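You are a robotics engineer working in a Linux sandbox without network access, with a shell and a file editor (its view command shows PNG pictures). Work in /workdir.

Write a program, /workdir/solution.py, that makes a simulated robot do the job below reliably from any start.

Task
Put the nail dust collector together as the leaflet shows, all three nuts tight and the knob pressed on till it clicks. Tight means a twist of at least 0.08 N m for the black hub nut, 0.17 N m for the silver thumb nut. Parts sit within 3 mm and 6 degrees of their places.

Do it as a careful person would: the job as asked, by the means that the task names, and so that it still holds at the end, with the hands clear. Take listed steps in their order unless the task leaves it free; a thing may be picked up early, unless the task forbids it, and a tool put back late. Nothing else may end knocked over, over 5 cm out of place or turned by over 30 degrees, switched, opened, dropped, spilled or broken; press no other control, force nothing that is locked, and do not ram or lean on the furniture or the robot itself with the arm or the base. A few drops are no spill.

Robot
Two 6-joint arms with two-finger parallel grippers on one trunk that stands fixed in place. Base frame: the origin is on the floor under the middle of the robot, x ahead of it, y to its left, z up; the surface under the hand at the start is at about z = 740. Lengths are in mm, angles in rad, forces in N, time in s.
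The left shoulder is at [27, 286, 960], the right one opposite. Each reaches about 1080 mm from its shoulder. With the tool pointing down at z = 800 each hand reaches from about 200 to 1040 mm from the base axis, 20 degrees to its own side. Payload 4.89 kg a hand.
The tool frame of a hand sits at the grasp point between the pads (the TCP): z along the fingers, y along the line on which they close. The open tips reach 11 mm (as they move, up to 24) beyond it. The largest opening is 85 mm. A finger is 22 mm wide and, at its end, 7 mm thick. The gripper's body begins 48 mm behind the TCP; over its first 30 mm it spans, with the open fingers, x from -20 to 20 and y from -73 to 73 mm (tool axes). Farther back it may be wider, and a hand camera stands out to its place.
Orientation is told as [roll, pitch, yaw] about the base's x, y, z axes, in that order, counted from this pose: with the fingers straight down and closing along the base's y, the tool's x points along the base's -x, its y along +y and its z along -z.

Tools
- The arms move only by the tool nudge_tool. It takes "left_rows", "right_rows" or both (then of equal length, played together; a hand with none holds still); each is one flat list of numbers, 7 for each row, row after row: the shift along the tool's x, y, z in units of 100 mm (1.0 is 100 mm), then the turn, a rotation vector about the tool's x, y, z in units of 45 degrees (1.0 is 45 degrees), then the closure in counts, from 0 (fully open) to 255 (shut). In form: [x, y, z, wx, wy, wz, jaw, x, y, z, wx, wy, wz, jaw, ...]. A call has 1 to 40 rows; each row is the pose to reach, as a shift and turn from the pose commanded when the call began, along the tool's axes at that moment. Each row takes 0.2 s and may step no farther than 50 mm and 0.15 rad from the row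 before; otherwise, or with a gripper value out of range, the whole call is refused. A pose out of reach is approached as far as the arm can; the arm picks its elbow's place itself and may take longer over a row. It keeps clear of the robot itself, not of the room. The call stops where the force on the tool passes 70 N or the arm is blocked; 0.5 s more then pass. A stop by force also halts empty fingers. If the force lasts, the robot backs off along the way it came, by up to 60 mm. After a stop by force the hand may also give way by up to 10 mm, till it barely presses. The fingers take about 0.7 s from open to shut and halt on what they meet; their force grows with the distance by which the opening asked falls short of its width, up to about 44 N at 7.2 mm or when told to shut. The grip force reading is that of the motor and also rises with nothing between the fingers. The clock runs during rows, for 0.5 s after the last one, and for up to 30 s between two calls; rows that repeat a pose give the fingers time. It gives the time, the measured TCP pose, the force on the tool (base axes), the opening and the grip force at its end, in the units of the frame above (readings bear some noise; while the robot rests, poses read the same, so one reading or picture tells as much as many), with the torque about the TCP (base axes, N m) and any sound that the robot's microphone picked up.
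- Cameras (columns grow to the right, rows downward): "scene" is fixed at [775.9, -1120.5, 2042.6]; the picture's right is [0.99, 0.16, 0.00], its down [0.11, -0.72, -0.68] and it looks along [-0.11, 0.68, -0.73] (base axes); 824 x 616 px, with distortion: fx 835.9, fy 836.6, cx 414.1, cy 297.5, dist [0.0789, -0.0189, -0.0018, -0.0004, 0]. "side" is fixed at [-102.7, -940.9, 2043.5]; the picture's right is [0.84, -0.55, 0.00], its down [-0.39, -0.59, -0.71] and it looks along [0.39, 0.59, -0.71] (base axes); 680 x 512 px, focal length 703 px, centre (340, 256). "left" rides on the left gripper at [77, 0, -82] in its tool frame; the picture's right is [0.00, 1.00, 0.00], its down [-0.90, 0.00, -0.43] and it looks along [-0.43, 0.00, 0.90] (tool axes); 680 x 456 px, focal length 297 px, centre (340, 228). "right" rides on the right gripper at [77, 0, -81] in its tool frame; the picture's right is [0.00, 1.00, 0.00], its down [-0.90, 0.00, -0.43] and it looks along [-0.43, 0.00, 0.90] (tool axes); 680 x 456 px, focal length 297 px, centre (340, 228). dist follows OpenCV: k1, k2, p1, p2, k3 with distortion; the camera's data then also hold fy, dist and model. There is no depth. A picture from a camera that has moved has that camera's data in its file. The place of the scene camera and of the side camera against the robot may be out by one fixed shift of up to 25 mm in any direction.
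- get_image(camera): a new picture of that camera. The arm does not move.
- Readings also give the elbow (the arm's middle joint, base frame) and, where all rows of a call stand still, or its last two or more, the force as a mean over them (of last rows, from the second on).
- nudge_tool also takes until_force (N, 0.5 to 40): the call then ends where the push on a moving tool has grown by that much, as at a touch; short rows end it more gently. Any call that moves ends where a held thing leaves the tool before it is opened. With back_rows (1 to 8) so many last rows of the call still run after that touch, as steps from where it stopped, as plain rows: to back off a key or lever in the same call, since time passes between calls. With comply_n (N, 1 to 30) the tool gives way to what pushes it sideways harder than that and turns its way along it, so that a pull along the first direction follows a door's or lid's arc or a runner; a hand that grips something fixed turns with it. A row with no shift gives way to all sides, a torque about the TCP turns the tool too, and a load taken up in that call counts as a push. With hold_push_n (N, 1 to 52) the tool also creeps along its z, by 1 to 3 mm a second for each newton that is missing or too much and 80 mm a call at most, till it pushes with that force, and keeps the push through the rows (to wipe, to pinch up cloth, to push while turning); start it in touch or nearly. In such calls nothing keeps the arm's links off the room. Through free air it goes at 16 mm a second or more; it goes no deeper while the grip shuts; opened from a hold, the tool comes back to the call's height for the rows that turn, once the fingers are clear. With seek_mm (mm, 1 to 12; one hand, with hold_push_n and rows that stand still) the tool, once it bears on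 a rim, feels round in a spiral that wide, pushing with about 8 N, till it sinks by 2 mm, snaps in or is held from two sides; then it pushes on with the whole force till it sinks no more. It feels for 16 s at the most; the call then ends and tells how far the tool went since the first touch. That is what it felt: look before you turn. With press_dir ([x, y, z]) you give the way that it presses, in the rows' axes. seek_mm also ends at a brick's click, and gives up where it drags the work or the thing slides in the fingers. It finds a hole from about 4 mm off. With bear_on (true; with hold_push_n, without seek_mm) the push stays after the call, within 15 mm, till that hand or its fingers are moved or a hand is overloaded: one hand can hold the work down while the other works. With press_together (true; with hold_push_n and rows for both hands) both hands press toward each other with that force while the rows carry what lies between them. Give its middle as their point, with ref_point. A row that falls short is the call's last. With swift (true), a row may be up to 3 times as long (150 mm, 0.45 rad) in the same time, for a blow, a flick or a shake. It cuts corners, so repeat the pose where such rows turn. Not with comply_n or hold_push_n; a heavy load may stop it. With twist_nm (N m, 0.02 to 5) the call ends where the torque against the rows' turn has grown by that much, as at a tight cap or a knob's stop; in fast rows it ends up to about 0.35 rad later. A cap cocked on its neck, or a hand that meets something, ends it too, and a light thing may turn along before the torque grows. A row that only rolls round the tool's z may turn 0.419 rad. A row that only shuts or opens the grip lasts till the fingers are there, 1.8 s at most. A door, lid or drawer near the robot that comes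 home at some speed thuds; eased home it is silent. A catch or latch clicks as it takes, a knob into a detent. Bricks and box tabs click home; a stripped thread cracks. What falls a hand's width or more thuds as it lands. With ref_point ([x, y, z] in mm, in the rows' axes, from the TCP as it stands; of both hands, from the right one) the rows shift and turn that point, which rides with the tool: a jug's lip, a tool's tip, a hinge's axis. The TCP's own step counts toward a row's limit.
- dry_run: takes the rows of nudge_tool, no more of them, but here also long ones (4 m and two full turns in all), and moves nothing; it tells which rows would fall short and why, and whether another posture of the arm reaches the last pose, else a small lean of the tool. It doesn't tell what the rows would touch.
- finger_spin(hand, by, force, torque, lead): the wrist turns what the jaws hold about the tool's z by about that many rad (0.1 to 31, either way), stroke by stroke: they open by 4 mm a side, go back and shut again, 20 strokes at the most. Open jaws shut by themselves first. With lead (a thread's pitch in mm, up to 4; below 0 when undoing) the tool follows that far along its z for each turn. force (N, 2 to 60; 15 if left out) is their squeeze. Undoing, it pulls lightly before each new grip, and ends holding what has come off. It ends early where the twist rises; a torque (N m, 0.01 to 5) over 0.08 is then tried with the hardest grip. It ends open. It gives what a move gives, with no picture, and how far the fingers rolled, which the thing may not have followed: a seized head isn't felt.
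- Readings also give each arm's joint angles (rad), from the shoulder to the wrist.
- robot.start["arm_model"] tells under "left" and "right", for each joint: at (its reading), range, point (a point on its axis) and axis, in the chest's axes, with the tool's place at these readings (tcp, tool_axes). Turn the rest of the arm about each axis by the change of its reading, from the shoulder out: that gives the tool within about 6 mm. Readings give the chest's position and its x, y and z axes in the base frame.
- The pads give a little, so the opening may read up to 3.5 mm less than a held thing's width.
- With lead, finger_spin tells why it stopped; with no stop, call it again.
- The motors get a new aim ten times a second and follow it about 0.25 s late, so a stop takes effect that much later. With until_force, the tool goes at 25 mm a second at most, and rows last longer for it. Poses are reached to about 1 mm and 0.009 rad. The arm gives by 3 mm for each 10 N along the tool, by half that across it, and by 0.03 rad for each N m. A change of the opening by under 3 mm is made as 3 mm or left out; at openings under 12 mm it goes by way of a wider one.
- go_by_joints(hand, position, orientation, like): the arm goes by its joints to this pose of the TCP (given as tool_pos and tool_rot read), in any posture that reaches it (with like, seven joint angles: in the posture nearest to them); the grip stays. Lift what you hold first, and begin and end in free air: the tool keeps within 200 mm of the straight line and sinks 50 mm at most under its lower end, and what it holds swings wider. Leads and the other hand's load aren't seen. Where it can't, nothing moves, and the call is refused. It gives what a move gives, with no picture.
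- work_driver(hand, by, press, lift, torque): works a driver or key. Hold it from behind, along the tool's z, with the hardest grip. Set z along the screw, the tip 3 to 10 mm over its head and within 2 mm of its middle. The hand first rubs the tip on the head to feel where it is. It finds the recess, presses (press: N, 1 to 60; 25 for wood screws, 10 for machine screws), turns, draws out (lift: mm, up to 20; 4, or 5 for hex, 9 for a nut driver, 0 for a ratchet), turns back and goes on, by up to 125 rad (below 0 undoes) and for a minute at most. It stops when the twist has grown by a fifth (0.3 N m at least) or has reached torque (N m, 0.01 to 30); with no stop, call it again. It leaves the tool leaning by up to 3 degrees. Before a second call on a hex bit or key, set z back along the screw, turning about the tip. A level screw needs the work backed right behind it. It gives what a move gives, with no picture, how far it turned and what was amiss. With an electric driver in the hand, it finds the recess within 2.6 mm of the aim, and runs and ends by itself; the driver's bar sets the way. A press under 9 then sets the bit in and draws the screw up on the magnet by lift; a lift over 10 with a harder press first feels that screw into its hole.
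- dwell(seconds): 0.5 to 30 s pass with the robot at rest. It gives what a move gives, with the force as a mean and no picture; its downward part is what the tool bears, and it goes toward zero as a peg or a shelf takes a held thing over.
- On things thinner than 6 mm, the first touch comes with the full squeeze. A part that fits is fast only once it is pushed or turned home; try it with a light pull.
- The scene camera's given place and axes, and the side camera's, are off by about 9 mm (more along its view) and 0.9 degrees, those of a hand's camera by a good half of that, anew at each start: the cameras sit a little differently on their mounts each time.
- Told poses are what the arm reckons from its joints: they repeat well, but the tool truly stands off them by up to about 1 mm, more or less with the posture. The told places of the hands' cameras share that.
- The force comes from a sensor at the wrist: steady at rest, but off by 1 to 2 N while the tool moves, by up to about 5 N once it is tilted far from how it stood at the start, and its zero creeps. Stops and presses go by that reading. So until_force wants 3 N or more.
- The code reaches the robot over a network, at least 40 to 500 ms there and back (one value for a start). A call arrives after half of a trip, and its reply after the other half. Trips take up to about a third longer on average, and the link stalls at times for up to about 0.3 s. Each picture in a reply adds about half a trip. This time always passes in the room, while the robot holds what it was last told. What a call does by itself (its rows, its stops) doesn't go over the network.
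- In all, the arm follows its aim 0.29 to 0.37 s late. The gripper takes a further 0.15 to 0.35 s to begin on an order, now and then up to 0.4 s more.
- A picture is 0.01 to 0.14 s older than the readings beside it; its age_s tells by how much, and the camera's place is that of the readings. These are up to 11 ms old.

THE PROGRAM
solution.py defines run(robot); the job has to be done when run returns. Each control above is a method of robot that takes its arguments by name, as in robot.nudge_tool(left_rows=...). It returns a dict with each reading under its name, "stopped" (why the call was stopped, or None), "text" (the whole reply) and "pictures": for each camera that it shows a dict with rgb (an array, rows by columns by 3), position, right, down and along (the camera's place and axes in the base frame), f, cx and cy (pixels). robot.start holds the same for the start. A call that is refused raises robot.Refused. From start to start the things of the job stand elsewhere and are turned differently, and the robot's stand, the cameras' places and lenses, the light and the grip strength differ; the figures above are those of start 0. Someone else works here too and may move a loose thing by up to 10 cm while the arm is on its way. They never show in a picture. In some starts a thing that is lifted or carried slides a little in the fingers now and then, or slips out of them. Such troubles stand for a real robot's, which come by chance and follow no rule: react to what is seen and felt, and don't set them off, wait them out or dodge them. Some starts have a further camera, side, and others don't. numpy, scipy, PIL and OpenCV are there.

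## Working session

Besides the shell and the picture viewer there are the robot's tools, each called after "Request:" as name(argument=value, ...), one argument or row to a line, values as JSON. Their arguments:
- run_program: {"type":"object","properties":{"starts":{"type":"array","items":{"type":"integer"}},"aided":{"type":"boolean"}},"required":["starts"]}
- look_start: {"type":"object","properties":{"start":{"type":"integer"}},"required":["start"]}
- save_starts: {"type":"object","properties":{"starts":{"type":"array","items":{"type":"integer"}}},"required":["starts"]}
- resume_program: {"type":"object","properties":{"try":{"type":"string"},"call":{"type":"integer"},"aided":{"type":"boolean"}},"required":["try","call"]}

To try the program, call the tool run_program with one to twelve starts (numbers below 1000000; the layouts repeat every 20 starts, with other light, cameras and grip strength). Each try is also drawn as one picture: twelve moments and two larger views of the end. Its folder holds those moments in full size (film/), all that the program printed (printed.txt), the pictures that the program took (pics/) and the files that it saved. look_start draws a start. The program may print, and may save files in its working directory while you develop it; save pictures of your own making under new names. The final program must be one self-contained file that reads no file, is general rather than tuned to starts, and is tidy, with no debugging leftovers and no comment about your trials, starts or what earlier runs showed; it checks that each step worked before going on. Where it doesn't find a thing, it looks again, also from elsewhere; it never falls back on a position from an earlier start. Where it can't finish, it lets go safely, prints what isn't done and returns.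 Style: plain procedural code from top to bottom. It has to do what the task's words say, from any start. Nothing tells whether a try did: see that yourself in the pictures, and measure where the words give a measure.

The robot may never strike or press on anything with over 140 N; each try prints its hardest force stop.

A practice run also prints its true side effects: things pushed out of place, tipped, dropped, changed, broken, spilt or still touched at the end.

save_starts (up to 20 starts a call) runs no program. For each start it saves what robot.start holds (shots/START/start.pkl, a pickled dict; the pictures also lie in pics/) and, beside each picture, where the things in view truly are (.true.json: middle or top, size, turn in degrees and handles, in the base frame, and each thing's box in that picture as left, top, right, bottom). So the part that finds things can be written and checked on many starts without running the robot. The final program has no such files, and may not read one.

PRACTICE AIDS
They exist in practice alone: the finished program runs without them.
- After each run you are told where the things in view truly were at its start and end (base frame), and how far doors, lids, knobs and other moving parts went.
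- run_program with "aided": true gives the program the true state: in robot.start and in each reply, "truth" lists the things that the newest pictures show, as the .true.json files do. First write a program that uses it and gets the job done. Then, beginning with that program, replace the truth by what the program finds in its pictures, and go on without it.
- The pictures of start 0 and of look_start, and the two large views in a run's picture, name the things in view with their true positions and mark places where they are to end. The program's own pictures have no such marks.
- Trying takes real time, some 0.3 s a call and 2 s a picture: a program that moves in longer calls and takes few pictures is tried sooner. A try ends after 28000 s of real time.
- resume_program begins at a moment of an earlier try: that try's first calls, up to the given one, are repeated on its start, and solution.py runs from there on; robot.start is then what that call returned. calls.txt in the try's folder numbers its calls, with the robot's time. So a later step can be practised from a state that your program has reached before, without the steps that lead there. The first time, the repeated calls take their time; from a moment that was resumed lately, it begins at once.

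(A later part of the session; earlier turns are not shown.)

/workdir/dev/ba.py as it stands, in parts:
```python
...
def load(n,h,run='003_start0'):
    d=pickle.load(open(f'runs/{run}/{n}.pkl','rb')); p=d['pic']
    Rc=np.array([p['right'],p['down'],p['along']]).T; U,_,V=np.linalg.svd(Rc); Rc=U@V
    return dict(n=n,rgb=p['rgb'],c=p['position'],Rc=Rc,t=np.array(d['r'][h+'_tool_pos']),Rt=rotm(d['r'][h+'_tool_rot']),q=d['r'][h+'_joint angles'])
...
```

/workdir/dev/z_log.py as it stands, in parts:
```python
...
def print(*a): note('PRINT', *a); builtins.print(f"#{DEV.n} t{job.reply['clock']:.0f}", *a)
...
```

```bash
cd /workdir; cat dev/c_look.py; cat dev/z_log.py; cat dev/zz_drop.py; cat dev/off.py
```

```text
# ---------------------------------------------------------------- looking about

VIEWPOINTS = [("left", 600, 330), ("right", 600, -150), ("right", 640, -290), ("left", 640, 190), ("right", 440, -20),
              ("left", 440, 400), ("right", 460, -480), ("left", 620, 480), ("right", 660, -480)]
EVERYWHERE = np.ones(AREA.shape[:2], bool)


def vantage(hand, point, height, yaw, pitch):
    """The pose, this high over the table, from which the camera looks at a point, as nearly as the arm can."""
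    axes, z = tool_axes(yaw, pitch), job.table + height
    camera, along = axes @ CAMERA_PLACE, axes @ CAMERA_AXES[:, 2]
    return within_reach(hand, pose(point - camera + along * (z + camera[2] - point[2]) / along[2], axes))


def look_from(hand, tool):
    travel(hand, tool, gap=OPEN)
    return look(hand)


def look_down_on(hand, place):
    """Two pictures between which only the wrist turns: they fix a place against the wrist's own axis."""
    yaws = sorted((-1.0, 1.0), key=lambda yaw: abs(yaw - yaw_of(arms[hand].aim)))
    return [look_from(hand, within_reach(hand, pose([*place[:2], job.table + CLEAR + 12], tool_axes(yaw)))) for yaw in yaws]


def survey(hand, x, y):
    call_on(hand)
    job.surveys[hand, x, y] = look_from(hand, pose([x, y, job.table + 260], tool_axes(0, 0.15)))
    return job.surveys[hand, x, y]


def find_housing():
    """Looks for the housing all over the table.  Tells whether it was found."""
    for viewpoint in VIEWPOINTS:
        view = survey(*viewpoint)
        for frame, merit in sightings(HOUSING, view, EVERYWHERE):
            if merit > (0.45 if fitted("filter") else 0.55):
                job.housing = at_height(frame, job.table)
                return True
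    return False


def follow_housing(views):
    """Measures the housing anew near where it was.  Tells whether it is still there."""
    frame, _ = slide(assembly_edges, spun(job.housing, (-0.02, 0, 0.02), np.zeros(3)), views, patch(6, 1.0))
    frame, support = fit(assembly_edges, frame, views, LEVEL)
    trace("housing", frame, support)
    if support < (0.36 if fitted("filter") else 0.5):
        return False
    if fitted("filter"):
        frame, s = fit(housing_edges, frame, views, (1, 1, 1, 1e-3, 1e-3, 0.01), (2, 1.5, 1.5))
        trace("housing alone", frame, s)
    job.housing = flat([*frame[:2, 3], job.table], yaw_of(frame))
    return True


def calibrate(hand):
    """Finds how the hand's camera really sits, from four pictures of the bare housing.  Gives the table's height."""
    call_on(hand)
    arm, middle = arms[hand], middle_of(HOUSING, job.housing) + UP * RIM
    views, slopes, offsets = [], [np.diag([0.05] * 3 + [0.3] * 3)], [np.zeros(6)]
    for yaw, pitch, height in ((1.9, 0.1, 150), (0.5, -0.45, 160), (-0.2, 0.2, 140), (-1.3, 0.1, 150)):
        views.append(look_from(hand, vantage(hand, middle, height, -arm.side * yaw, pitch)))
        tool = told_pose(hand)
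        slopes.append(np.c_[tool[:3, :3], np.eye(3)])
        offsets.append(views[-1].told[:3, 3] - apply(tool, CAMERA_PLACE))
    errors = np.linalg.lstsq(np.vstack(slopes), np.concatenate(offsets), rcond=None)[0]
    arm.aim = shifted(arm.aim, errors[3:] - arm.bias)
    arm.camera_place, arm.bias, arm.mount = CAMERA_PLACE + errors[:3], errors[3:], np.eye(4)

    corners, seen = box_corners(*OUTLINE, 13, RIM), []
    for view in views:
        frame, _ = slide(housing_edges, spun(job.housing, np.arange(-2, 3) * 0.02, np.zeros(3)), [view], patch(28, 2.0))
        frame, _ = fit(housing_edges, frame, [view], (8, 8, 8, 0.02, 0.02, 0.03), (8, 6, 5, 4, 3, 2, 1.5))
        seen.append(project(view, apply(frame, corners)))

    def misses(x):
        arm.mount = pose(x[:3], turn(x[3:6]))
        points = apply(job.housing @ flat([x[6], x[7], 0], x[8]), corners)
        return np.r_[np.ravel([project(view, points) - pixels for view, pixels in zip(views, seen)]), x[:3] / 8, x[3:6] / 0.02]

    x = least_squares(misses, np.zeros(9), loss="soft_l1").x
    arm.mount = pose(x[:3], turn(x[3:6]))
    frame, support = fit(housing_edges, job.housing @ flat([x[6], x[7], 0], x[8]), views, LEVEL, mount=True)
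    trace("calibrated " + hand, frame, support)
    if support < 0.8:
        arm.mount = np.eye(4)
        return None
    job.housing = flat([*frame[:2, 3], job.table], yaw_of(frame))
    return frame[2, 3]


def prepare():
    """Finds the housing and sets both cameras right."""
    if not find_housing():
        raise Trouble("the housing was not found")
    for viewpoint in VIEWPOINTS[:2]:
        if viewpoint not in job.surveys:
            survey(*viewpoint)
    heights = {}
    for hand in ["left", "right"] * 3:
        if heights.get(hand) is None:
            heights[hand] = calibrate(hand)
            if heights[hand] is None:
                find_housing()
    if None in heights.values():
        raise Trouble("the cameras could not be set by the housing")
    job.table = float(np.mean(list(heights.values())))
    job.housing = at_height(job.housing, job.table)


def side_views(hand, part, frame):
    """Two slanting pictures of a part, from the sides where the housing hides least of it."""
    middle = middle_of(part, frame)
    points = middle + box_corners(-9, 9, -9, 9, -4, 4)
    tools = [vantage(hand, middle, max(CLEAR + 18, middle[2] - job.table + 60), yaw, -0.3) for yaw in (-1.2, -2.1, -0.4, 1.2, 2.1, 0.4)]
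    seen = [clear_of_housing(points, apply(tool, CAMERA_PLACE)).sum() for tool in tools]
    pair = max(((i, k) for i in range(3) for k in range(3, 6)), key=lambda pair: seen[pair[0]] + seen[pair[1]])
    return [look_from(hand, tools[i]) for i in sorted(pair, key=lambda i: abs(yaw_of(tools[i]) - yaw_of(arms[hand].aim)))]


def examine(hand, part, seats, last, fallen):
    """Looks closely for the part round this pose.  Gives its pose and the pictures, or None."""
    call_on(hand)
    place = last[:3, 3]
    views = [look_from(hand, vantage(hand, np.array([*place[:2], job.table + 20]), 160, 0, -0.1))]
    found = sightings(part, views[0], (apart(AREA, place) < 140) & (terrain(AREA) == 0))
    for f, m in found: trace("sighting", f, m)
    guess, merit = max(found, key=lambda item: item[1] - 0.001 * apart(item[0][:3, 3], place), default=(last, 0))
    if fallen:
        views += look_down_on(hand, place)
        guess, merit = best_fit(part, [guess, last, *(seat_pose(seat, seat.rest) for seat in seats)], views)
        trace("first fit", guess, merit)
        if merit < 0.72 or credit(part, guess, views) < 0.7:
            guess, merit = hunt(part, views, last)
    if merit < (0.35 if fallen else 0.15) or not reaches(hand, guess[:3, 3]):
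        return None
    if not fallen or apart(guess[:3, 3], place) > 10:
        views = views[:1] + look_down_on(hand, guess[:3, 3])
    frame, merit = match_any(part, guess, views)
    trace("three views", frame, merit)
    floor = min((job.table, job.table + BOARD_TOP), key=lambda z: abs(frame[2, 3] - z))
    if merit < 0.68 or tilt_of(frame) > slack(part) or abs(frame[2, 3] - floor) > 2:
        views += side_views(hand, part, frame if merit > 0.45 else guess)
        frame, merit = match_any(part, frame if merit > 0.45 else guess, views)
        trace("five views", frame, merit)
        if merit < 0.6 and part.size < 100:
            again = match_fallen(part, views, middle_of(part, frame)[:2] + patch(16, GRID)[:, :2], yaw_of(frame), GRID)
            trace("again", *again)
            frame, merit = max((frame, merit), again, key=lambda item: item[1])
    if merit * credit(part, frame, views) < 0.45:
        return None
    if tilt_of(frame) < slack(part):
        frame, s = fit(part.edges, flat(frame[:3, 3], yaw_of(frame)), views[1:3], (3, 3, 1, 1e-3, 1e-3, 0.05), (2, 1.5, 1.5))
        trace("level", frame, s)
        frame = flat([*frame[:2, 3], floor if abs(frame[2, 3] - floor) < 2.5 else frame[2, 3]], yaw_of(frame))
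    return frame, views


def slack(part):
    """The lean under which a part counts as standing upright."""
    return 0.03 if part.size > 100 else 0.06 if part.period else 0.13


def hand_for(place, seats):
    """The hand for a part at this place: one that also reaches a seat of it, if there is one."""
    hands = sorted(arms, key=lambda hand: (not reaches(hand, place), not reachable(hand, seats), apart(place, arms[hand].shoulder)))
    return hands[0]


def reachable(hand, seats):
    """The seats that this hand reaches, the farthest first."""
    places = {id(seat): apply(job.housing, seat.place) for seat in seats}
    return sorted((seat for seat in seats if reaches(hand, places[id(seat)])), key=lambda seat: -places[id(seat)][0])


def leads(part):
    """Poses round which the part may be, likeliest first, each with whether it may have fallen there."""
    on_housing = flat(middle_of(HOUSING, job.housing), yaw_of(job.housing))
    if job.left_at is not None:
        yield job.left_at, True
    for viewpoint in [None] + 2 * sorted(VIEWPOINTS, key=lambda point: (abs(point[2]) > 350, (point[0] == "left") != (part.size > 100))):
        wanted, views = terrain(AREA) == 0, [survey(*viewpoint)] if viewpoint else list(job.surveys.values())
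        for place in [] if viewpoint else job.emptied:
            wanted &= apart(AREA, place) > 20
        guesses = sorted((item for view in views for item in sightings(part, view, wanted)), key=lambda item: -item[1])
        for guess, merit in guesses[:2]:
            trace("guess", guess, merit)
            if merit > 0.22:
                yield guess, False
        if viewpoint == VIEWPOINTS[3]:
            yield on_housing, True


def find(part, seats):
    """Gives the hand that is to take the part, the part's pose, and close pictures of it."""
    tried = []
    for guess, fallen in leads(part):
        place = guess[:3, 3]
        if fallen or sum(apart(place, other) < 20 for other in tried) < 1:
            tried += [place] * (not fallen)
            hand = hand_for(place, seats)
            found = examine(hand, part, seats, guess, fallen)
            if found:
                return (hand, *found)
    raise Lost(f"the {part.name} was not found")


# ---- dev logging
import pickle, time, os, traceback, builtins
np.set_printoptions(precision=2, suppress=True, linewidth=220, legacy='1.25')
DEV = Record(n=0, t0=time.time(), cap=1900)
_log = open('log.txt', 'w')
def note(*a): builtins.print(*a, file=_log, flush=True)
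def print(*a): note('PRINT', *a); builtins.print(f"#{DEV.n} t{job.reply['clock']:.0f}", *a)
def show(T):
    return f"{T[:3,3]} yaw {np.degrees(yaw_of(T)):.1f} tilt {np.degrees(np.arccos(np.clip(T[2,2],-1,1))):.1f}"
def trace(what, T, s): note(what, show(T), f'{s:.2f}')
def state():
    j = {k: v for k, v in vars(job).items() if k in ('table', 'housing', 'shaft', 'emptied', 'left_at', 'heard', 'misses')}
    j['taken'] = [(s.part.name, tuple(s.place)) for s in job.taken]; j['surveys'] = {k: v.n for k, v in job.surveys.items()}
    j['held'] = job.held and dict(vars(job.held), part=job.held.part.name, views=[v.n for v in job.held.views])
    return dict(job=j, arms={h: dict(vars(a)) for h, a in arms.items()})
_send = send
def send(control, **arguments):
    if job.reply['clock'] > DEV.cap: raise TimeoutError('dev time cap')
    r = _send(control, **arguments); DEV.n += 1
    h = 'left' if 'left_rows' in arguments else 'right'
    opts = ' '.join(f'{k}={v}' if not k.endswith('_rows') else f'{len(v)//7}r' for k, v in arguments.items())
    known = ('clock', 'left_', 'right_', 'left joints', 'right joints', 'chest ')
    extra = [l for l in r['text'].split('\n') if not l.startswith(known)]
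    T = tool_pose(h); e = T[:3, 3] - arms[h].aim[:3, 3]
    note(f"  #{DEV.n} t{r['clock']} {h[0]} {opts} p{T[:3,3].round(1)} y{np.degrees(yaw_of(T)):.0f} e{e.round(1)} F{r[h+'_ft_force']} Mz{r[h+'_wrist_torque'][2]} g{r[h+'_finger_gap']}/{r[h+'_finger_force']}", *extra)
    return r
NAMES = {'fan motor': 'motor', 'fan wheel': 'fan', 'black hub nut': 'hub nut', 'pleated filter': 'filter', 'grille': 'grille', 'silver thumb nut': 'thumb nut', 'speed knob': 'knob', 'wrist pad': 'pad', 'collector housing': 'housing'}
DEV.part = 'housing'
def truth_of(r):
    t = r.get('truth') or []
    return t.get('things', []) if isinstance(t, dict) else t
def look(hand):
    r = job.robot.get_image(camera=hand); shot = r['pictures'][hand]; gap = float(reading(hand, 'finger_gap'))
    v = make_view(hand, shot, gap); DEV.n += 1; v.n = DEV.n
    ok, png = cv2.imencode('.png', np.asarray(shot['rgb'])[:, :, ::-1], [cv2.IMWRITE_PNG_COMPRESSION, 1])
    pickle.dump(dict(hand=hand, shot=dict(shot, rgb=png), gap=gap, truth=r.get('truth'), **state()), open(f'v{DEV.n:03d}.pkl', 'wb'))
    tr = [t for t in truth_of(r) if NAMES.get(t['name']) == DEV.part]
    note(f"  #{DEV.n} look {hand}", *[f"TRUE {t['centre']} yaw {t['yaw']} tilt {t['tilt']}" for t in tr])
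    return v
_fit_part = fit_part
def fit_part(seats):
    DEV.part = seats[0].part.name
    note('STEP', seats[0].part.name, DEV.n); pickle.dump(state(), open(f's{DEV.n:03d}.pkl', 'wb')); return _fit_part(seats)
_run = run
def run(robot):
    try: _run(robot)
    except Exception: note(traceback.format_exc()); print(' | '.join(traceback.format_exc().strip().split('\n')[-4:])[-300:])
    print('real', round(time.time() - DEV.t0), 'cpu', round(time.process_time()))


# ---- practice only: let parts fall on the way, to exercise the recovery
import re
START = int(re.findall(r'\d+', os.getcwd())[-1]); MODE = START // 1000
note('cwd', os.getcwd(), 'mode', MODE)
RNG = np.random.default_rng(START)
PLAN = {1: ([0, 1, 2], {'motor': 2, 'fan': 2, 'hub nut': 3}), 2: ([3, 4, 5, 6], {'filter': 1, 'grille': 2, 'thumb nut': 3}),
        3: ([7, 8], {'knob': 2, 'pad': 2})}[MODE]
STEPS = [STEPS[i] for i in PLAN[0]]; DROPS = PLAN[1]; DEV.cap = 680
_hover = hover
def hover(seat, z, step):
    held = job.held; hand = held.hand
    if DROPS.get(held.part.name, 0) > 0 and z > 100:
        DROPS[held.part.name] -= 1
        path = leg(arms[hand].aim, placing_pose(seat, held.seat, z), step, 0.135)
        k = int(RNG.integers(0, len(path) + 1)); n = min(len(path), k + 3)
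        start, rows = arms[hand].aim, []
        for i, T in enumerate((path + path[-1:] * 3)[:k + 3]):
            c = inverse(start) @ T; arms[hand].aim = T
            rows += [*(c[:3, 3] / 100), *(turn_of(c) / (np.pi / 4)), counts(SHUT if i < k else held.part.width + 12)]
        note('DROP', k, 'of', len(path))
        send('nudge_tool', **{f'{hand}_rows': [round(float(x), 6) for x in rows]})
        reset_aim(hand); set_gap(hand, SHUT)
        raise Slipped
    return _hover(seat, z, step)
def screw(hand, seat): note('no screwing')
_confirm = confirm
def confirm(hand, seat):
    if seat.torque: seat = Record(**dict(vars(seat), place=np.array([*seat.place[:2], seat.rest])))
    return _confirm(hand, seat)
import pickle,json,sys,glob,time,os,re
for f in sorted(glob.glob('/workdir/dev/[a-y]_*.py')): exec(compile(open(f).read(),f,'exec'))
sys.path.insert(0,'/workdir/dev')
from mont import mont
np.set_printoptions(precision=2, suppress=True, linewidth=220, legacy='1.25')
cv2.setNumThreads(1)
PARTS={p.name:p for p in (HOUSING,MOTOR,FAN,HUB_NUT,FILTER,GRILLE,THUMB_NUT,KNOB,PAD)}
NAMES={'collector housing':HOUSING,'fan motor':MOTOR,'fan wheel':FAN,'black hub nut':HUB_NUT,'pleated filter':FILTER,'grille':GRILLE,'silver thumb nut':THUMB_NUT,'speed knob':KNOB,'wrist pad':PAD}
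def reset():
    job.taken=[];job.table=740.;job.surveys={};job.shaft=np.zeros(3);job.emptied=[];job.misses=[];job.left_at=job.held=job.housing=None
    for h,s in (('left',1),('right',-1)): arms[h]=Record(bias=np.zeros(3),gap=OPEN,mount=np.eye(4),camera_place=CAMERA_PLACE,aim=np.eye(4),balance=None,side=s,shoulder=np.array([60,420.*s,960]))
reset()
def show(T): return f"{T[:3,3]} yaw {np.degrees(yaw_of(T)):.1f} tilt {np.degrees(np.arccos(np.clip(T[2,2],-1,1))):.1f}"
def trace(what,T,s): print(what,show(T),f'{s:.2f}')
def rundir(run): return run if os.path.isdir(run) else sorted(glob.glob(f'/workdir/runs/*{run}'))[-1]
def load(run,n,state=True):
    d=pickle.load(open(f'{rundir(run)}/v{n:03d}.pkl','rb'))
    if state:
        reset()
        for h,a in d['arms'].items(): vars(arms[h]).update(a)
        j=dict(d.get('job') or dict(fitted=d['fitted']))
        j['taken']=[min((x for st in STEPS for x in st if x.part.name==n_),key=lambda x:apart(x.place,p)) for n_,p in j.get('taken',[])]; j['surveys']={}
        if j.get('held'): j['held']=Record(**dict(j['held'],part=PARTS[j['held']['part']]))
        vars(job).update(j)
    shot=dict(d['shot'],rgb=cv2.imdecode(d['shot']['rgb'],1)[:,:,::-1])
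    v=make_view(d['hand'],shot,d['gap']); v.raw=shot['rgb']; v.d=d; v.n=n; return v
def overlay(v,items,zoom=3,pad=30,crop=True,gain=1.0,hide=None):
    im=cv2.resize(np.clip(v.raw[:,:,::-1]*gain,0,255).astype(np.uint8),None,fx=zoom,fy=zoom,interpolation=cv2.INTER_CUBIC); allp=[]
    for model,T in items:
        pts,px,nr,sh=seen_edges(model,T,v)
        if len(px)<2: continue
        o,c=find_edges(v,px,nr,sh,2)
        for p,oo,cc in zip(px,o,c):
            q=(p+.5)*zoom-.5; cv2.circle(im,(int(q[0]*16),int(q[1]*16)),int(16*max(1,zoom/3)),(0,255,0) if abs(oo)<.9 and cc>4 else (0,0,255),-1,16,4)
        allp.append(px)
    if crop and allp:
        a=np.vstack(allp); lo=np.maximum(a.min(0)-pad,0)*zoom; hi=(a.max(0)+pad)*zoom
        im=im[int(lo[1]):int(hi[1]),int(lo[0]):int(hi[0])]
    return np.ascontiguousarray(im[::-1,::-1])
def logviews(run):
    out=[];tag='survey';k=0
    for l in open(f'{rundir(run)}/log.txt'):
        if l.startswith('CLOSE'): tag=l.strip()[6:];k=0
        elif l.startswith('calib'): tag='calib'
        elif ' look ' in l:
            n=int(l.split()[0][1:]); out.append((n,tag,k)); k+=1
    return out
```

```bash
cd /workdir; cat dev/d_handle.py
```

```text
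# ---------------------------------------------------------------- taking and putting down

PITCH_RANGE = (-0.47, 1.0)
PLAY = 13.0


def gripper_points(gap):
    """Points all over the outside of the gripper and its camera, in the tool frame."""
    half, tip = gap / 2, tip_depth(gap)
    layers = [((-12, -6, 0, 6, 12), (half + 1, half + 5, half + 9), (tip, tip - 4)),
              ((-10, 0, 10), (half + 8, half + 15), (tip - 8, tip - 16, tip - 26, tip - 36)),
              ((-16, 0, 16), (half + 15, half + 34), (tip - 42,)),
              ((-22, 22), (0, 30, 60), (-55,)), ((-42, 42), (0, 30), (-90, -120, -150)), ((60, 80, 100), (0, 25), (-70,))]
    return np.array([(x, side * y, z) for xs, ys, zs in layers for x in xs for y in ys for z in zs for side in (-1, 1)], float)


def obstruction(tools, gaps, views=()):
    """For each pose and opening, a cost for the points of the gripper that may meet something.

    The housing is known.  With pictures, a low point elsewhere is free only if one shows bare table or board behind it.
    """
    shapes = {gap: gripper_points(gap) for gap in set(gaps)}
    points = np.array([apply(tool, shapes[gap]) for tool, gap in zip(tools, gaps)])
    local = apply(inverse(job.housing), points)
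    height = points[..., 2] - job.table
    free = (height > 45) | within(local[..., :2], OUTLINE) | (not views)
    for view in views:
        pixels = project(view, points)
        bare = np.maximum(sample(likeness(view, WOOD), pixels), sample(likeness(view, BOARD), pixels) * (height > BOARD_TOP + 0.5))
        free |= (bare > 0.2) & in_sight(view, pixels)
    struck = np.any([within(local, box, 1.0) for box in solids()] + [height < -1], 0)
    return 1.5 * (~free).sum(1) + 3 * struck.sum(1) + 20 * struck.any(1)


def grip_pose(part, frame, heading=0.0, pitch=0.0):
    """The tool's pose on a part."""
    return frame @ pose((0, 0, part.top - part.depth / 2), tool_axes(heading, pitch)) @ pose((0, 0, part.depth / 2 - tip_depth(part.width)))


def grip(part, frame, heading, pitch, cost, final):
    """A way to take a part.  final: whether the part can go to its seat in this grip."""
    return Record(part=part, frame=frame, tool=grip_pose(part, frame, heading, pitch), width=part.width, pitch=pitch, cost=cost, final=final)


def upright_grips(part, frame):
    """Grips on a part that stands or leans a little: square to it, pitched, or, at a pinch, from straight above."""
    hold = pose((0, 0, part.top - part.depth / 2))
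    levelled = flat((frame @ hold)[:3, 3], yaw_of(frame)) @ inverse(hold)
    grips = []
    for heading in np.arange(0, 2 * np.pi, part.period or np.pi / 12) + (np.pi / 2 if part.size > 100 else 0):
        grips += [grip(part, frame, heading, pitch, 25 * abs(pitch) + 15 * (pitch != 0), abs(pitch) < 0.2 or part.size > 100)
                  for pitch in (0.0, -0.15, 0.15, -0.3, 0.3, -0.45, 0.45)]
        grips += [grip(part, levelled, heading, 0.0, 24, False)] * (part.size < 100)
    return grips


def righting_grips(part, frame):
    """Grips on a part that lies over, in which pitching the wrist stands it up, or as nearly so as there is room for."""
    axis, middle, grips = frame[:3, 2], middle_of(part, frame), []
    level = not part.period and abs(axis[2]) > 0.95
    for bearing in np.arctan2(axis[1], axis[0]) + np.arange(12 if level else 1) * np.pi / 6:
        lean = np.arctan2(axis @ [np.cos(bearing), np.sin(bearing), 0], axis[2])
        hinged = centred(part, middle, turn(UP * bearing) @ turn([0, lean, 0]))
        for heading, sign in ((0, 1), (np.pi, -1)):
            for pitch in [*np.linspace(*PITCH_RANGE, 10), 0.0, np.clip(sign * lean, *PITCH_RANGE)]:
                in_hand = wrap(pitch - sign * lean)
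                down = np.clip(in_hand, *PITCH_RANGE)
                left = abs(in_hand - down)
                grips.append(grip(part, hinged, heading, in_hand, (8 if left > 0.45 else 0) + 6 * left + abs(pitch) + 0.5 * abs(down), False))
    if part.size < 20 and abs(axis[2]) < 0.4:
        # By its two faces it can only be taken to a roomier place.
        grips += [Record(part=part, frame=frame, width=part.top, pitch=0.0, cost=30, final=False,
                         tool=pose(middle + UP * (tip_depth(part.top) - 4), tool_axes(np.arctan2(axis[1], axis[0]) + side)))
                  for side in (-np.pi / 2, np.pi / 2)]
    return grips


def must_right(part, frame):
    return tilt_of(frame) > (1.0 if part.size > 100 else 0.55 if part.period else slack(part))


def alike(tool, other):
    return apart(tool[:3, 3], other[:3, 3]) < 7 and np.linalg.norm(turn_of(inverse(tool) @ other)) < 0.2


def approach(tool):
    """The pose high over a grip from which the fingers come to it along their own faces."""
    way = UP - tool[2, 1] * tool[:3, 1]
    return shifted(tool, way / way[2] * max(20, job.table + CLEAR + 24 - tool[2, 3]))


def plan_grip(hand, part, frame, views):
    """The grip that is best for what comes next, among those that the arm reaches and has room for."""
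    floor, grips = apply(frame, part.hull)[:, 2].min(), []
    for plain in (righting_grips if must_right(part, frame) else upright_grips)(part, frame):
        for aside in (0, -5, 5) if part.size < 30 else (0, -20, 20) if part in (FILTER, PAD) else (0,):
            tool = plain.tool @ pose((aside, 0, 0))
            lift = max(0.0, floor + 1.2 - apply(tool, [(x, 0, tip_depth(plain.width)) for x in (-11, 11)])[:, 2].min())
            tool = shifted(tool, UP * lift)
            if abs(yaw_of(tool)) < SWING and max(stretch(hand, tool), stretch(hand, approach(tool))) < REACH:
                cost = plain.cost + 18 * (aside != 0) + 0.3 * lift + abs(yaw_of(tool)) + 25 * sum(alike(tool, miss) for miss in job.misses)
                grips += [Record(**dict(vars(plain), tool=tool, gap=plain.width + play, cost=cost + 2 * (PLAY - play))) for play in (PLAY, 6)]
    if not grips:
        raise Trouble("it is out of reach")
    blocked = obstruction([way.tool for way in grips], [way.gap for way in grips], views * (part.size < 100))
    best = int(np.argmin(blocked + [way.cost for way in grips]))
    trace(f"grip: blocked {blocked[best]} (min {blocked.min()}) gap {grips[best].gap} final {grips[best].final} in-hand pitch {grips[best].pitch:.2f}", grips[best].tool, grips[best].cost)
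    return grips[best]


def drag_clear(hand, way):
    """Draws a part to where there is room for this grip, with the shut finger tips on its top."""
    part, shifts = way.part, patch(30, 6)
    costs = obstruction([shifted(way.tool, shift) for shift in shifts], [way.width + PLAY + 8] * len(shifts))
    shift = shifts[np.argmin(costs + [np.linalg.norm(shift) + 300 * (1 - resting(part, shifted(way.frame, shift))) for shift in shifts])]
    top = [*middle_of(part, way.frame)[:2], apply(way.frame, part.hull)[:, 2].max() + tip_depth(SHUT)]
    tools = [pose(top, tool_axes(yaw)) for yaw in np.radians([0, 30, -30, 60, -60, 90])]
    tool = tools[int(np.argmin(obstruction(tools, [SHUT] * len(tools))))]
    trace(f"drag {shift}", tool, 0)
    travel(hand, approach(tool), gap=SHUT)
    lower(hand, tool[2, 3] - 10, 4)
    move(hand, shifted(arms[hand].aim, shift), step=3, hold_push_n=5)
    reset_aim(hand)
    job.left_at = shifted(way.frame, shift)
    rise(hand)


def carrying_height():
    """The height of the TCP at which the held part clears everything on the table, as it was taken and upright."""
    held = job.held
    points = np.vstack([apply(held.seat, held.part.hull), (0, 0, tip_depth(held.width) + 4)])
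    lowest = min((points @ axes[2, :3]).min() for axes in (held.tool, tool_axes(0, np.clip(held.pitch, *PITCH_RANGE))))
    return job.table + CLEAR + min(-lowest, 95)


def go_down_to(hand, tool, part, gap):
    """Brings the open fingers to this pose round a part, or as near as still gives them a hold."""
    travel(hand, approach(tool), gap=gap)
    if move(hand, tool, step=5, until_force=5):
        if tool_pose(hand)[2, 3] > tool[2, 3] + part.depth - 3:
            raise Trouble("the fingers met something on their way to it")
        move(hand, shifted(arms[hand].aim, UP * 1.0))


def take(hand, part, frame, views):
    """Picks the part up.  From then on job.held tells how it sits in the hand, and how the camera sees it there."""
    held = plan_grip(hand, part, frame, views)
    job.misses.append(held.tool)
    if len(job.misses) % 2 == 0 and part in (HUB_NUT, THUMB_NUT, KNOB, PAD) and obstruction([held.tool], [held.gap]).any():
        drag_clear(hand, held)
        raise Trouble("it lay too close to the housing, and was drawn aside")
    go_down_to(hand, held.tool, part, held.gap)
    excess = set_gap(hand, SHUT) - held.width
    if not -2.5 < excess < 1.5:
        held.final = False
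        if part.size > 100 or abs(excess) > 4.5:
            raise Trouble(f"the fingers shut to {held.width + excess:.1f} mm")
    held.hand, held.views, held.seat = hand, views, inverse(held.tool) @ held.frame
    held.seat[:3, 3] += (held.tool - tool_pose(hand))[:3, 3] @ held.tool[:3, :3] * [1, 0, 1]
    view = look(hand)
    held.seen = inverse(view_tool(view)) @ fit(part.edges, view_tool(view) @ held.seat, [view], IN_HAND)[0]
    trace(f"taken {held.seat[:3, 3]} seen {held.seen[:3, 3]}", held.seen, excess)
    if move(hand, shifted(arms[hand].aim, UP * 12), step=4, until_force=7):
        move(hand, held.tool, step=4)
        raise Trouble("it does not come free")
    job.misses.pop()
    job.emptied.append(frame[:3, 3])
    job.held = held
    lift_clear(25)


def lift_clear(step):
    hand = job.held.hand
    move(hand, within_reach(hand, at_height(arms[hand].aim, max(arms[hand].aim[2, 3], carrying_height()))), step=step)


def still_held():
    return reading(job.held.hand, "finger_gap") > job.held.width - 7


def let_go(hand, gap):
    """Opens the fingers and takes the hand straight up, clear of everything."""
    set_gap(hand, gap)
    job.held = None
    rise(hand)


def rise(hand):
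    aim = arms[hand].aim
    top = max(aim[2, 3], job.table + CLEAR + 24)
    move(hand, at_height(aim, min(aim[2, 3] + 20, top)), step=10)
    move(hand, within_reach(hand, at_height(aim, top)), step=30)


def put_down(tool, gap):
    """Sets the held part down with the tool at about this pose, and opens to this gap."""
    held = job.held
    hand, above = held.hand, at_height(tool, max(carrying_height(), tool[2, 3] + 10))
    travel(hand, within_reach(hand, above), step=25)
    move(hand, shifted(above, UP * -2))
    lower(hand, tool[2, 3] - 10, 4)
    job.left_at = tool_pose(hand) @ held.seat
    let_go(hand, gap)


def room_on_table(hands):
    """The tool's pose that stands the held part, as upright as the wrist allows, on a bare place that all these hands reach."""
    held, part = job.held, job.held.part
    views, bare = held.views + list(job.surveys.values()), ~EVERYWHERE
    for view in views:
        pixels = level_pixels(view, job.table)
        bare |= (sample(bareness(view) if part.size > 100 else likeness(view, WOOD), pixels) > 0.1) & in_sight(view, pixels)
    room, more_room = (disc_mean(bare, EVERYWHERE, part.size + margin) for margin in (25 * (part.size < 100), 60))
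    wanted = (room > 0.96) & (AREA[..., 0] > 430) & (AREA[..., 0] < 720) & (apart(AREA, middle_of(HOUSING, job.housing)) > 150 + part.size)
    costs = (apart(AREA, held.tool[:3, 3]) / 25 + 60 * (1 - more_room))[::8, ::8][wanted[::8, ::8]]
    axes = tool_axes(0, np.clip(held.pitch, *PITCH_RANGE))
    lowest = (apply(held.seat, part.hull) @ axes[2]).min()
    middle = axes @ middle_of(part, held.seat)
    options = [(pose([*(spot - middle[:2]), job.table - lowest], axes), cost) for spot, cost in zip(AREA[::8, ::8][wanted[::8, ::8]], costs)
               if all(reaches(hand, spot + [25, 0]) for hand in hands)]
    options = [(tool, cost) for tool, cost in options if stretch(held.hand, at_height(tool, carrying_height())) < REACH]
    if not options:
        return None
    tools, costs = zip(*options)
    blocked = obstruction([shifted(tool, UP * 5) for tool in tools], [held.width + PLAY] * len(tools), views)
    return tools[int(np.argmin(blocked + costs))]


def over_housing(part, frame):
    return terrain(apply(frame, part.hull)[:, :2]).any()


def put_back():
    """Sets the held part down again where it was taken, or on the table if it lay on the housing and there is room."""
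    held = job.held
    lift_clear(8)
    room = room_on_table([held.hand]) if over_housing(held.part, held.frame) else None
    put_down(held.tool if room is None else room, held.gap if room is None else held.width + PLAY)


def recover():
    """After a trouble: puts back what is held, and gets the working hand clear."""
    if job.held and still_held():
        try:
            put_back()
        except Trouble as trouble:
            print(f"{job.held.part.name}: {trouble}")
    if job.held:
        job.left_at = tool_pose(job.held.hand) @ job.held.seat
    for hand in arms:
        if not arms[hand].parked and arms[hand].gap < OPEN:
            let_go(hand, min(OPEN, max(arms[hand].gap, reading(hand, "finger_gap") + 9)))


# ---------------------------------------------------------------- fitting
# A seat: the part's final place in the housing's frame, the height of its underside as it first meets its
# peg or recess, the height to which it then slips, and by how much the hand may stop short of that.
# bulk: boxes round the fitted part.  torque: what a nut is tightened to.

def seat_for(part, place, entry, rest, short, bulk, torque=0.0):
    return Record(part=part, place=np.array(place, float), entry=entry, rest=rest, short=short, bulk=bulk, torque=torque)


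STEPS = [[seat_for(MOTOR, (0, 0, 8), 13, 8, 3.5, [(-20, 20, -20, 20, 0, 22), (-3, 3, -3, 3, 0, 49)])],
         [seat_for(FAN, (0, 0, 22), 49, 21.5, 4.5, [(-48, 48, -48, 48, 0, 32), (-14, 14, -14, 14, 0, 38)])],
         [seat_for(HUB_NUT, (0, 0, 38), 49, 44, 2.6, [], 0.15)],
         [seat_for(FILTER, (0, 0, FILTER_FLOOR), STUD_TOP, FILTER_FLOOR, 4.5, [(-92, 92, -67, 67, 40, 74)])],
         [seat_for(GRILLE, (0, 0, GRILLE_FLOOR), STUD_TOP, GRILLE_FLOOR, 4.5, [(-92, 92, -67, 67, 40, 77), (-5, 5, -18, 18, 40, 92)])],
         *[[seat_for(THUMB_NUT, (x, 0, 77), STUD_TOP, 83, 2.6, [(x - 12, x + 12, -12, 12, 60, 91)], 0.26) for x in (-STUD_X, STUD_X)]] * 2,
         [seat_for(KNOB, (*STEM, 53.5), STEM_TOP, 55, 4.0, [(53, 80, -111, -85, RIM, 71)])],
         [seat_for(PAD, (-24.25, -98.3, 47), RIM, 47, 4.3, [(-84, 35, -118, -79, 40, 79.5)])]]
RETRIES = [(0.0, 0.0)] + [(radius * np.cos(a), radius * np.sin(a)) for radius, count in ((0.9, 6), (1.8, 10))
                          for a in np.arange(count) * 2 * np.pi / count]


def seat_pose(seat, z=None):
    """Where the part belongs.  The fan and its nut follow the motor's shaft."""
    place = seat.place + (job.shaft if seat.part in (FAN, HUB_NUT) else 0)
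    return job.housing @ pose([*place[:2], seat.place[2] if z is None else z])


def placing_pose(seat, held, z):
    """The tool's pose that has the held part over its seat at this height, with the wrist turned least."""
    part = seat.part
    tool = seat_pose(seat, z) @ inverse(held)
    if part is KNOB:
        # The fingers shut along the filter's side, for there is no room between it and the knob.
        change = wrap(yaw_of(job.housing) + np.pi / 2, np.pi) - yaw_of(tool)
    else:
        change = (wrap(yaw_of(tool), part.period) if part.period else 0) - yaw_of(tool)
    return seat_pose(seat, z) @ flat((0, 0, 0), change) @ inverse(held)


def follow_held(view):
    """Measures how far the held part has slid up or down in the fingers, and marks what it hides of the picture."""
    held, tool = job.held, view_tool(view)
    frame, score = slide(held.part.edges, [tool @ held.seen], [view], np.outer(np.arange(-10, 8, 0.4), UP))
    slid = (inverse(tool) @ frame - held.seen)[:3, 3]
    trace(f"slid {slid}", frame, score)
    if np.linalg.norm(slid) > 1.4 and score > 0.2:
        held.seen, held.seat = shifted(held.seen, slid), shifted(held.seat, slid)
    view.covered |= cover(view, [apply(tool @ held.seat, held.part.hull)], 6)


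def look_at_seat(hand, seat):
    """Measures the housing with the empty hand, the arm posed as it will be for a part that hides it."""
    if not follow_housing(look_down_on(hand, seat_pose(seat)[:3, 3])):
        raise HousingMoved


def hover(seat, z, step):
    """Holds the part over its seat, and measures both."""
    held = job.held
    travel(held.hand, placing_pose(seat, held.seat, z), step=step)
    view = look(held.hand)
    if not still_held():
        raise Slipped
    follow_held(view)
    if held.part not in BULKY and not follow_housing([view]):
        raise HousingMoved


def insert(seat):
    """Carries the held part to its seat and lowers it till it is in; after a miss it tries close by."""
    held = job.held
    hand, arm = held.hand, arms[held.hand]
    hover(seat, CLEAR + 2, 25)
    if seat.entry < RIM:
        hover(seat, seat.entry + 12, 15)
    for x, y in RETRIES:
        above = placing_pose(seat, held.seat, seat.entry + 3)
        above = shifted(above, turn(UP * yaw_of(above)) @ [x, y, 0])
        move(hand, at_height(arm.aim, max(arm.aim[2, 3], above[2, 3])), above, step=8)
        bottom = above[2, 3] - 3 - (seat.entry - seat.rest)
        for force in (5, 10, 15):
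            free = reading(hand, "ft_force")
            lower(hand, bottom - 5.5, force, 3.0)
            left = tool_pose(hand)[2, 3] - bottom
            trace(f"try {x:.1f} {y:.1f} left {left:.1f} of {seat.entry - seat.rest} F {reading(hand, 'ft_force') - free}", inverse(job.housing) @ tool_pose(hand) @ held.seat, 0)
            if not still_held():
                raise Slipped
            if -4.5 < left < seat.short:
                return
            if not 0 < left < seat.entry - seat.rest - 1.3:
                break
    raise Trouble("it would not go in")


def wrist(hand, steps, **options):
    """Runs rows, each a sink (mm), a roll (rad) and a gap, counted from the pose at the start.  Tells if a twist ended it."""
    arm = arms[hand]
    rows = [float(x) for sink, roll, gap in steps for x in (0, 0, sink / 100, 0, 0, roll / (np.pi / 4), counts(gap))]
    sink, roll, arm.gap = steps[-1]
    arm.aim = arm.aim @ flat((0, 0, sink), roll)
    stopped = send("nudge_tool", **{f"{hand}_rows": rows}, **options)["stopped"]
    if stopped:
        reset_aim(hand)
        if "torque grew" not in stopped:
            raise Trouble(stopped)
    return bool(stopped)


def rolls(hand, yaw, step):
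    angle = yaw_of(arms[hand].aim) - yaw
    count = int(abs(angle) / step) + 1
    return [angle * (k + 1) / count for k in range(count)]


def grip_again(hand, part, sink, yaw, gap):
    """Opens, follows the nut down, turns back to this heading and shuts to this gap."""
    wide, angles = part.width + 9, rolls(hand, yaw, 0.41)
    wrist(hand, [(0, 0, wide), (sink, 0, wide), *[(sink, angle, wide) for angle in angles], (sink, angles[-1], gap)])


def tighten(hand, seat):
    """Turns the nut on in small steps while reading the twist.  Tells whether it is tight."""
    grip_again(hand, seat.part, 0, 1.0, seat.part.width + 9)
    zero, most = reading(hand, "wrist_torque")[2], 0.0
    set_gap(hand, SHUT)
    for count in range(36):
        wrist(hand, [(0, 0.06, SHUT)])
        most = max(most, reading(hand, "wrist_torque")[2] - zero)
        if most > seat.torque or (count > 4 and most < 0.06):
            break
    trace(f"tighten {count} steps", tool_pose(hand), most)
    return most > seat.torque


def screw(hand, seat):
    """Runs the nut down its thread, whose pitch is 1 mm, stroke by stroke, and tightens it."""
    part, turns, sink = seat.part, 0.0, 0.0
    set_gap(hand, part.width + 9)
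    move(hand, grip_pose(part, flat(seat_pose(seat, seat.rest)[:3, 3], yaw_of(arms[hand].aim))), step=3)
    for _ in range(16):
        grip_again(hand, part, sink, SWING, part.width - 3)
        if reading(hand, "finger_gap") < part.width - 2.2:
            raise Trouble(f"the {part.name} is not on its thread")
        gap = arms[hand].gap
        stopped = wrist(hand, [(0, angle, gap) for angle in rolls(hand, -SWING, 0.41 if turns < 4.6 else 0.25)], twist_nm=0.1)
        stroke = (SWING - yaw_of(arms[hand].aim)) / (2 * np.pi)
        turns += stroke
        trace(f"turns {turns:.2f}", tool_pose(hand), stopped)
        sink = stroke if turns < seat.rest - seat.place[2] + 0.5 else 0.0
        if stopped and tighten(hand, seat):
            return
    raise Trouble(f"the {part.name} did not get tight")


def press_home(hand, seat):
    """Presses on the knob with the shut finger tips till it clicks, yielding to what pushes sideways."""
    arm = arms[hand]
    set_gap(hand, KNOB.width + 9)
    top = pose(apply(seat_pose(seat, seat.rest), (0, 0, KNOB.top + tip_depth(0))), arm.aim[:3, :3])
    move(hand, at_height(arm.aim, top[2, 3] + 6), shifted(top, UP * 6), step=8)
    set_gap(hand, SHUT)
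    zero, push = reading(hand, "ft_force"), np.zeros(3)
    lower(hand, top[2, 3] - 4, 4, 3.0)
    for _ in range(20):
        if "snap" in job.heard or push[2] > 50:
            break
        move(hand, shifted(arm.aim, [0.15 * push[0], 0.15 * push[1], -2.5]))
        push = reading(hand, "ft_force") - zero
    move(hand, shifted(top, UP * 10), step=5)
    if "snap" not in job.heard and push[2] < 50:
        raise Trouble("the knob did not click")


def on_seat(seat, frame, highest):
    """Whether a part at this pose is in its seat, its underside no higher than given."""
    part = seat.part
    local = inverse(seat_pose(seat)) @ frame
    turned = abs(wrap(yaw_of(local), part.period)) if part.period else 0.0
    return (np.hypot(*local[:2, 3]) < 2.8 and -3.5 < local[2, 3] < highest - seat.place[2] + 3
            and tilt_of(local) < max(0.09, slack(part)) and turned < 0.09)


def confirm(hand, seat):
    """Looks whether the part sits as it should."""
    part = seat.part
    views = look_down_on(hand, seat_pose(seat)[:3, 3])
    job.taken.append(seat)
    found = follow_housing(views)
    job.taken.pop()
    lean = 1e-3 if part is PAD else 0.03
    frame, support = fit(part.edges, seat_pose(seat), views, (3, 3, 3, lean, lean, 0.05), (5, 4, 3, 2, 1.5, 1.5))
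    trace("confirm", inverse(job.housing) @ frame, support)
    if not found:
        raise HousingMoved
    if support * tinted(part, frame, views) < 0.5 or not on_seat(seat, frame, seat.place[2]):
        raise Trouble(f"the {part.name} is not seen in its place")
    if part in (MOTOR, FAN):
        job.shaft = (inverse(job.housing) @ frame)[:3, 3] * [1, 1, 0]


def try_to_fit(part, seats):
    """One go at a step.  Gives the seat once the part is fitted there, or None if it was only stood elsewhere."""
    hand, frame, views = find(part, seats)
    in_reach = reachable(hand, seats)
    seat = next((seat for seat in in_reach if on_seat(seat, frame, seat.rest)), None)
    if seat is None:
        job.heard, job.left_at = "", frame
        if part in BULKY and in_reach and not over_housing(part, frame):
            look_at_seat(hand, in_reach[0])
        take(hand, part, frame, views)
        if not job.held.final or not in_reach:
            room = room_on_table([hand] if in_reach else list(arms))
            if room is None:
                raise Trouble("no room was found to stand it")
            put_down(room, job.held.width + PLAY)
            return None
        seat = in_reach[0]
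        insert(seat)
        job.held, job.left_at = None, seat_pose(seat)
    elif seat.torque or part is KNOB:
        held = inverse(grip_pose(part, np.eye(4)))
        go_down_to(hand, placing_pose(seat, held, frame[2, 3] - job.table), part, part.width + 10)
    if seat.torque:
        screw(hand, seat)
    if part is KNOB:
        press_home(hand, seat)
    let_go(hand, part.width + (5 if part is PAD else 10))
    confirm(hand, seat)
    return seat


def fit_part(seats):
    """Does one step of the leaflet, with fresh goes after a slip or a miss."""
    seats = [seat for seat in seats if not any(seat is other for other in job.taken)]
    part, job.left_at, job.misses, reason = seats[0].part, None, [], None
    for _ in range(14):
        try:
            seat = try_to_fit(part, seats)
        except Lost:
            raise
        except (Trouble, job.robot.Refused) as trouble:
            print(f"{part.name}: {trouble}")
            reason = trouble
            recover()
            if isinstance(trouble, HousingMoved):
                find_housing()
            continue
        if seat:
            job.taken.append(seat)
            print(f"{part.name}: fitted")
            return
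    raise Trouble(f"the {part.name} could not be fitted: {reason}")


def run(robot):
    job.robot, job.reply, job.heard = robot, robot.start, ""
    job.table, job.housing, job.shaft = 740.0, None, np.zeros(3)
    job.surveys, job.taken, job.emptied = {}, [], []
    job.held = job.left_at = None
    for hand, side in (("left", 1), ("right", -1)):
        shoulder = np.add(robot.start["chest position"], robot.start["arm_model"][hand]["point"][0])
        arms[hand] = Record(side=side, shoulder=shoulder, gap=OPEN, parked=False, balance=None,
                            bias=np.zeros(3), mount=np.eye(4), camera_place=CAMERA_PLACE)
        reset_aim(hand)
    try:
        prepare()
        for seats in STEPS:
            fit_part(seats)
        print("The dust collector is put together.")
    except (Trouble, robot.Refused) as trouble:
        print(f"Stopped: {trouble}.  Not done: " + ", ".join(seats[0].part.name for seats in STEPS[len(job.taken):]))
    try:
        recover()
        for hand in arms:
            if not arms[hand].parked:
                park(hand)
    except (Trouble, robot.Refused) as trouble:
        print(f"The hands could not be taken clear: {trouble}")
```

```bash
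cd /workdir; ls runs; cat dev/k.sh dev/pl.sh dev/v.py; ls runs/011_start72 | head -50; du -sh runs shots; df -h /workdir | tail -1
```

```text
002_start0
003_start0
005_start0
005_start2
005_start3
006_start0
006_start13
006_start14
006_start2
006_start3
006_start9
007_start20
007_start24
007_start25
007_start27
007_start28
007_start30
007_start31
007_start32
007_start35
007_start37
007_start38
007_start39
008_start40
008_start42
008_start45
008_start47
009_start1005
009_start1007
009_start1008
009_start1011
009_start2001
009_start2002
009_start2004
009_start2016
009_start3004
009_start3005
009_start3018
009_start3019
010_start41
010_start44
010_start48
010_start50
010_start51
010_start55
010_start56
010_start57
010_start58
010_start59
010_start65
010_start67
011_start60
011_start62
011_start63
011_start64
011_start66
011_start69
011_start71
011_start72
011_start73
011_start74
011_start79
011_start85
#!/bin/bash
# k.sh run from to : key lines only
f=$(ls -d /workdir/runs/*$1 | tail -1)/log.txt
awk -v a=${2:-0} -v b=${3:-9999} '/^  #/{n=substr($1,2)+0} n>=a && n<=b {
 if ($0 ~ /TRUE/) { t=$0; sub(/.*look [a-z]+ /,"",t); gsub(/\.0/,"",t); if (t!=last) print "#" n, t; last=t }
 else if ($0 ~ /stopped|heard/) print
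 else if ($0 !~ /^  #|^sighting|^guess|^housing|^calib|^ |^level/) print n, $0 }' $f | sed -e "s/'//g; s/the force on the tool changed by as much as was asked; the commanded pose now lies on the row.*/TOUCH/; s/(right hand)//; s/(left hand)//; s/  */ /g; s/\[ /[/g; s/ \]/]/g; s/, /,/g; s/; the commanded.*//" | cut -c1-${4:-170}
#!/bin/bash
# pl.sh run from to : compact log
f=/workdir/runs/$1/log.txt; [ -f $f ] || f=/workdir/runs/$1/printed.txt
awk -v a=${2:-0} -v b=${3:-9999} '/^  #/{n=substr($1,2)+0} n>=a && n<=b' $f | grep -v '^\.\.\.' | sed -e "s/'//g; s/_rows//g; s/the force on the tool changed by as much as was asked; the commanded pose now lies on the row.*/TOUCH/; s/(right hand)//; s/(left hand)//; s/  */ /g; s/\[ /[/g; s/ \]/]/g; s/, /,/g; s/nudge //" | cut -c1-${4:-260}
# v.py run n1 n2 ... [-z zoom] [-c x y z] : raw views, optionally cropped round a base-frame point
import sys
exec(open('/workdir/dev/off.py').read())
a=sys.argv[1:]; run=a.pop(0); zoom=1;c=None;r=60;cols=3
if '-z' in a: i=a.index('-z'); zoom=float(a[i+1]); del a[i:i+2]
if '-r' in a: i=a.index('-r'); r=int(a[i+1]); del a[i:i+2]
if '-k' in a: i=a.index('-k'); cols=int(a[i+1]); del a[i:i+2]
if '-c' in a: i=a.index('-c'); c=np.array(a[i+1:i+4],float); del a[i:i+4]
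ims=[]
for n in a:
    v=load(run,int(n)); im=np.ascontiguousarray(v.raw[:,:,::-1])
    if c is not None:
        p=project(v,c).astype(int); im=cv2.copyMakeBorder(im,r,r,r,r,cv2.BORDER_CONSTANT); p=np.clip(p,0,[679,455]); im=im[p[1]:p[1]+2*r,p[0]:p[0]+2*r]
    im=cv2.resize(im,None,fx=zoom,fy=zoom,interpolation=cv2.INTER_CUBIC)[::-1,::-1].copy()
    cv2.putText(im,str(n),(4,16),0,.5,(0,255,255),1); ims.append(im)
mont(ims,'/workdir/dev/m1.png',cols,1)
calls.txt
film.png
log.txt
printed.txt
s024.pkl
s049.pkl
s074.pkl
s123.pkl
s151.pkl
s178.pkl
s231.pkl
solution.py
v003.pkl
v006.pkl
v009.pkl
v011.pkl
v013.pkl
v015.pkl
v018.pkl
v020.pkl
v022.pkl
v024.pkl
v026.pkl
v028.pkl
v030.pkl
v034.pkl
v038.pkl
v040.pkl
v047.pkl
v049.pkl
v051.pkl
v053.pkl
v055.pkl
v059.pkl
v063.pkl
v065.pkl
v072.pkl
v074.pkl
v076.pkl
v078.pkl
v080.pkl
v084.pkl
v088.pkl
v090.pkl
v121.pkl
v123.pkl
v126.pkl
v128.pkl
v130.pkl
v132.pkl
2.1G	runs
251M	shots
/dev/vda        252G  3.8G   78G   5% /
```

```bash
cd /workdir; python3 - <<'E'
import pickle,glob
d=pickle.load(open(sorted(glob.glob('runs/011_start72/v*.pkl'))[0],'rb'))
print(type(d['truth'])); t=d['truth']
for x in (t['things'] if isinstance(t,dict) else t): print({k:v for k,v in x.items()})
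E
ls shots | head -30; ls shots/5 2>/dev/null
```

```text
<class 'list'>
{'name': 'collector housing', 'centre': [691.0, 55.0, 784.0], 'size': [188.0, 196.0, 88.0], 'yaw': 107.0, 'tilt': 0, 'foot_top_z': [740.0, 828.0]}
{'name': 'fan motor', 'centre': [645.0, -123.0, 768.0], 'size': [40.0, 40.0, 41.0], 'yaw': -90.0, 'tilt': 0, 'foot_top_z': [748.0, 789.0]}
{'name': 'fan wheel', 'centre': [750.0, -150.0, 756.0], 'size': [103.0, 104.0, 16.0], 'yaw': -90.0, 'tilt': 0, 'foot_top_z': [748.0, 764.0]}
{'name': 'pleated filter', 'centre': [861.0, 381.0, 758.0], 'size': [184.0, 134.0, 20.0], 'yaw': 177.0, 'tilt': 0, 'foot_top_z': [748.0, 768.0]}
{'name': 'grille', 'centre': [672.0, 341.0, 757.0], 'size': [184.0, 134.0, 18.0], 'yaw': 89.0, 'tilt': 0, 'foot_top_z': [748.0, 766.0]}
{'name': 'wrist pad', 'centre': [833.0, -165.0, 764.0], 'size': [119.0, 39.0, 33.0], 'yaw': -90.0, 'tilt': 0, 'foot_top_z': [748.0, 781.0]}
{'name': 'black hub nut', 'centre': [648.0, -208.0, 754.0], 'size': [22.0, 22.0, 13.0], 'yaw': 166.0, 'tilt': 0, 'foot_top_z': [748.0, 761.0]}
{'name': 'silver thumb nut', 'centre': [703.0, -229.0, 755.0], 'size': [25.0, 25.0, 14.0], 'yaw': 90.0, 'tilt': 0, 'foot_top_z': [748.0, 762.0]}
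{'name': 'silver thumb nut', 'centre': [778.0, -337.0, 747.0], 'size': [25.0, 25.0, 14.0], 'yaw': -79.0, 'tilt': 0, 'foot_top_z': [740.0, 754.0]}
{'name': 'speed knob', 'centre': [645.0, -253.0, 756.0], 'size': [26.0, 26.0, 17.0], 'yaw': 90.0, 'tilt': 0, 'foot_top_z': [748.0, 765.0]}
{'name': 'parts board', 'centre': [755.0, 323.0, 744.0], 'size': [210.0, 320.0, 8.0], 'yaw': -89.0, 'tilt': 0, 'foot_top_z': [740.0, 748.0]}
{'name': 'purple towel', 'centre': [768.0, 564.0, 763.0], 'corners': [[697.0, 643.0, 744.0], [719.0, 487.0, 761.0], [879.0, 507.0, 743.0], [824.0, 652.0, 771.0]], 'top_z': 808.0, 'own_corners': [[690.0, 628.0, 743.0], [762.0, 511.0, 742.0], [879.0, 507.0, 743.0], [733.0, 646.0, 751.0]], 'lies_open': 0.25}
0
1
10
11
12
13
14
15
16
17
18
19
2
20
21
22
23
24
25
26
27
28
29
3
30
31
32
33
34
35
pics
start.pkl
```

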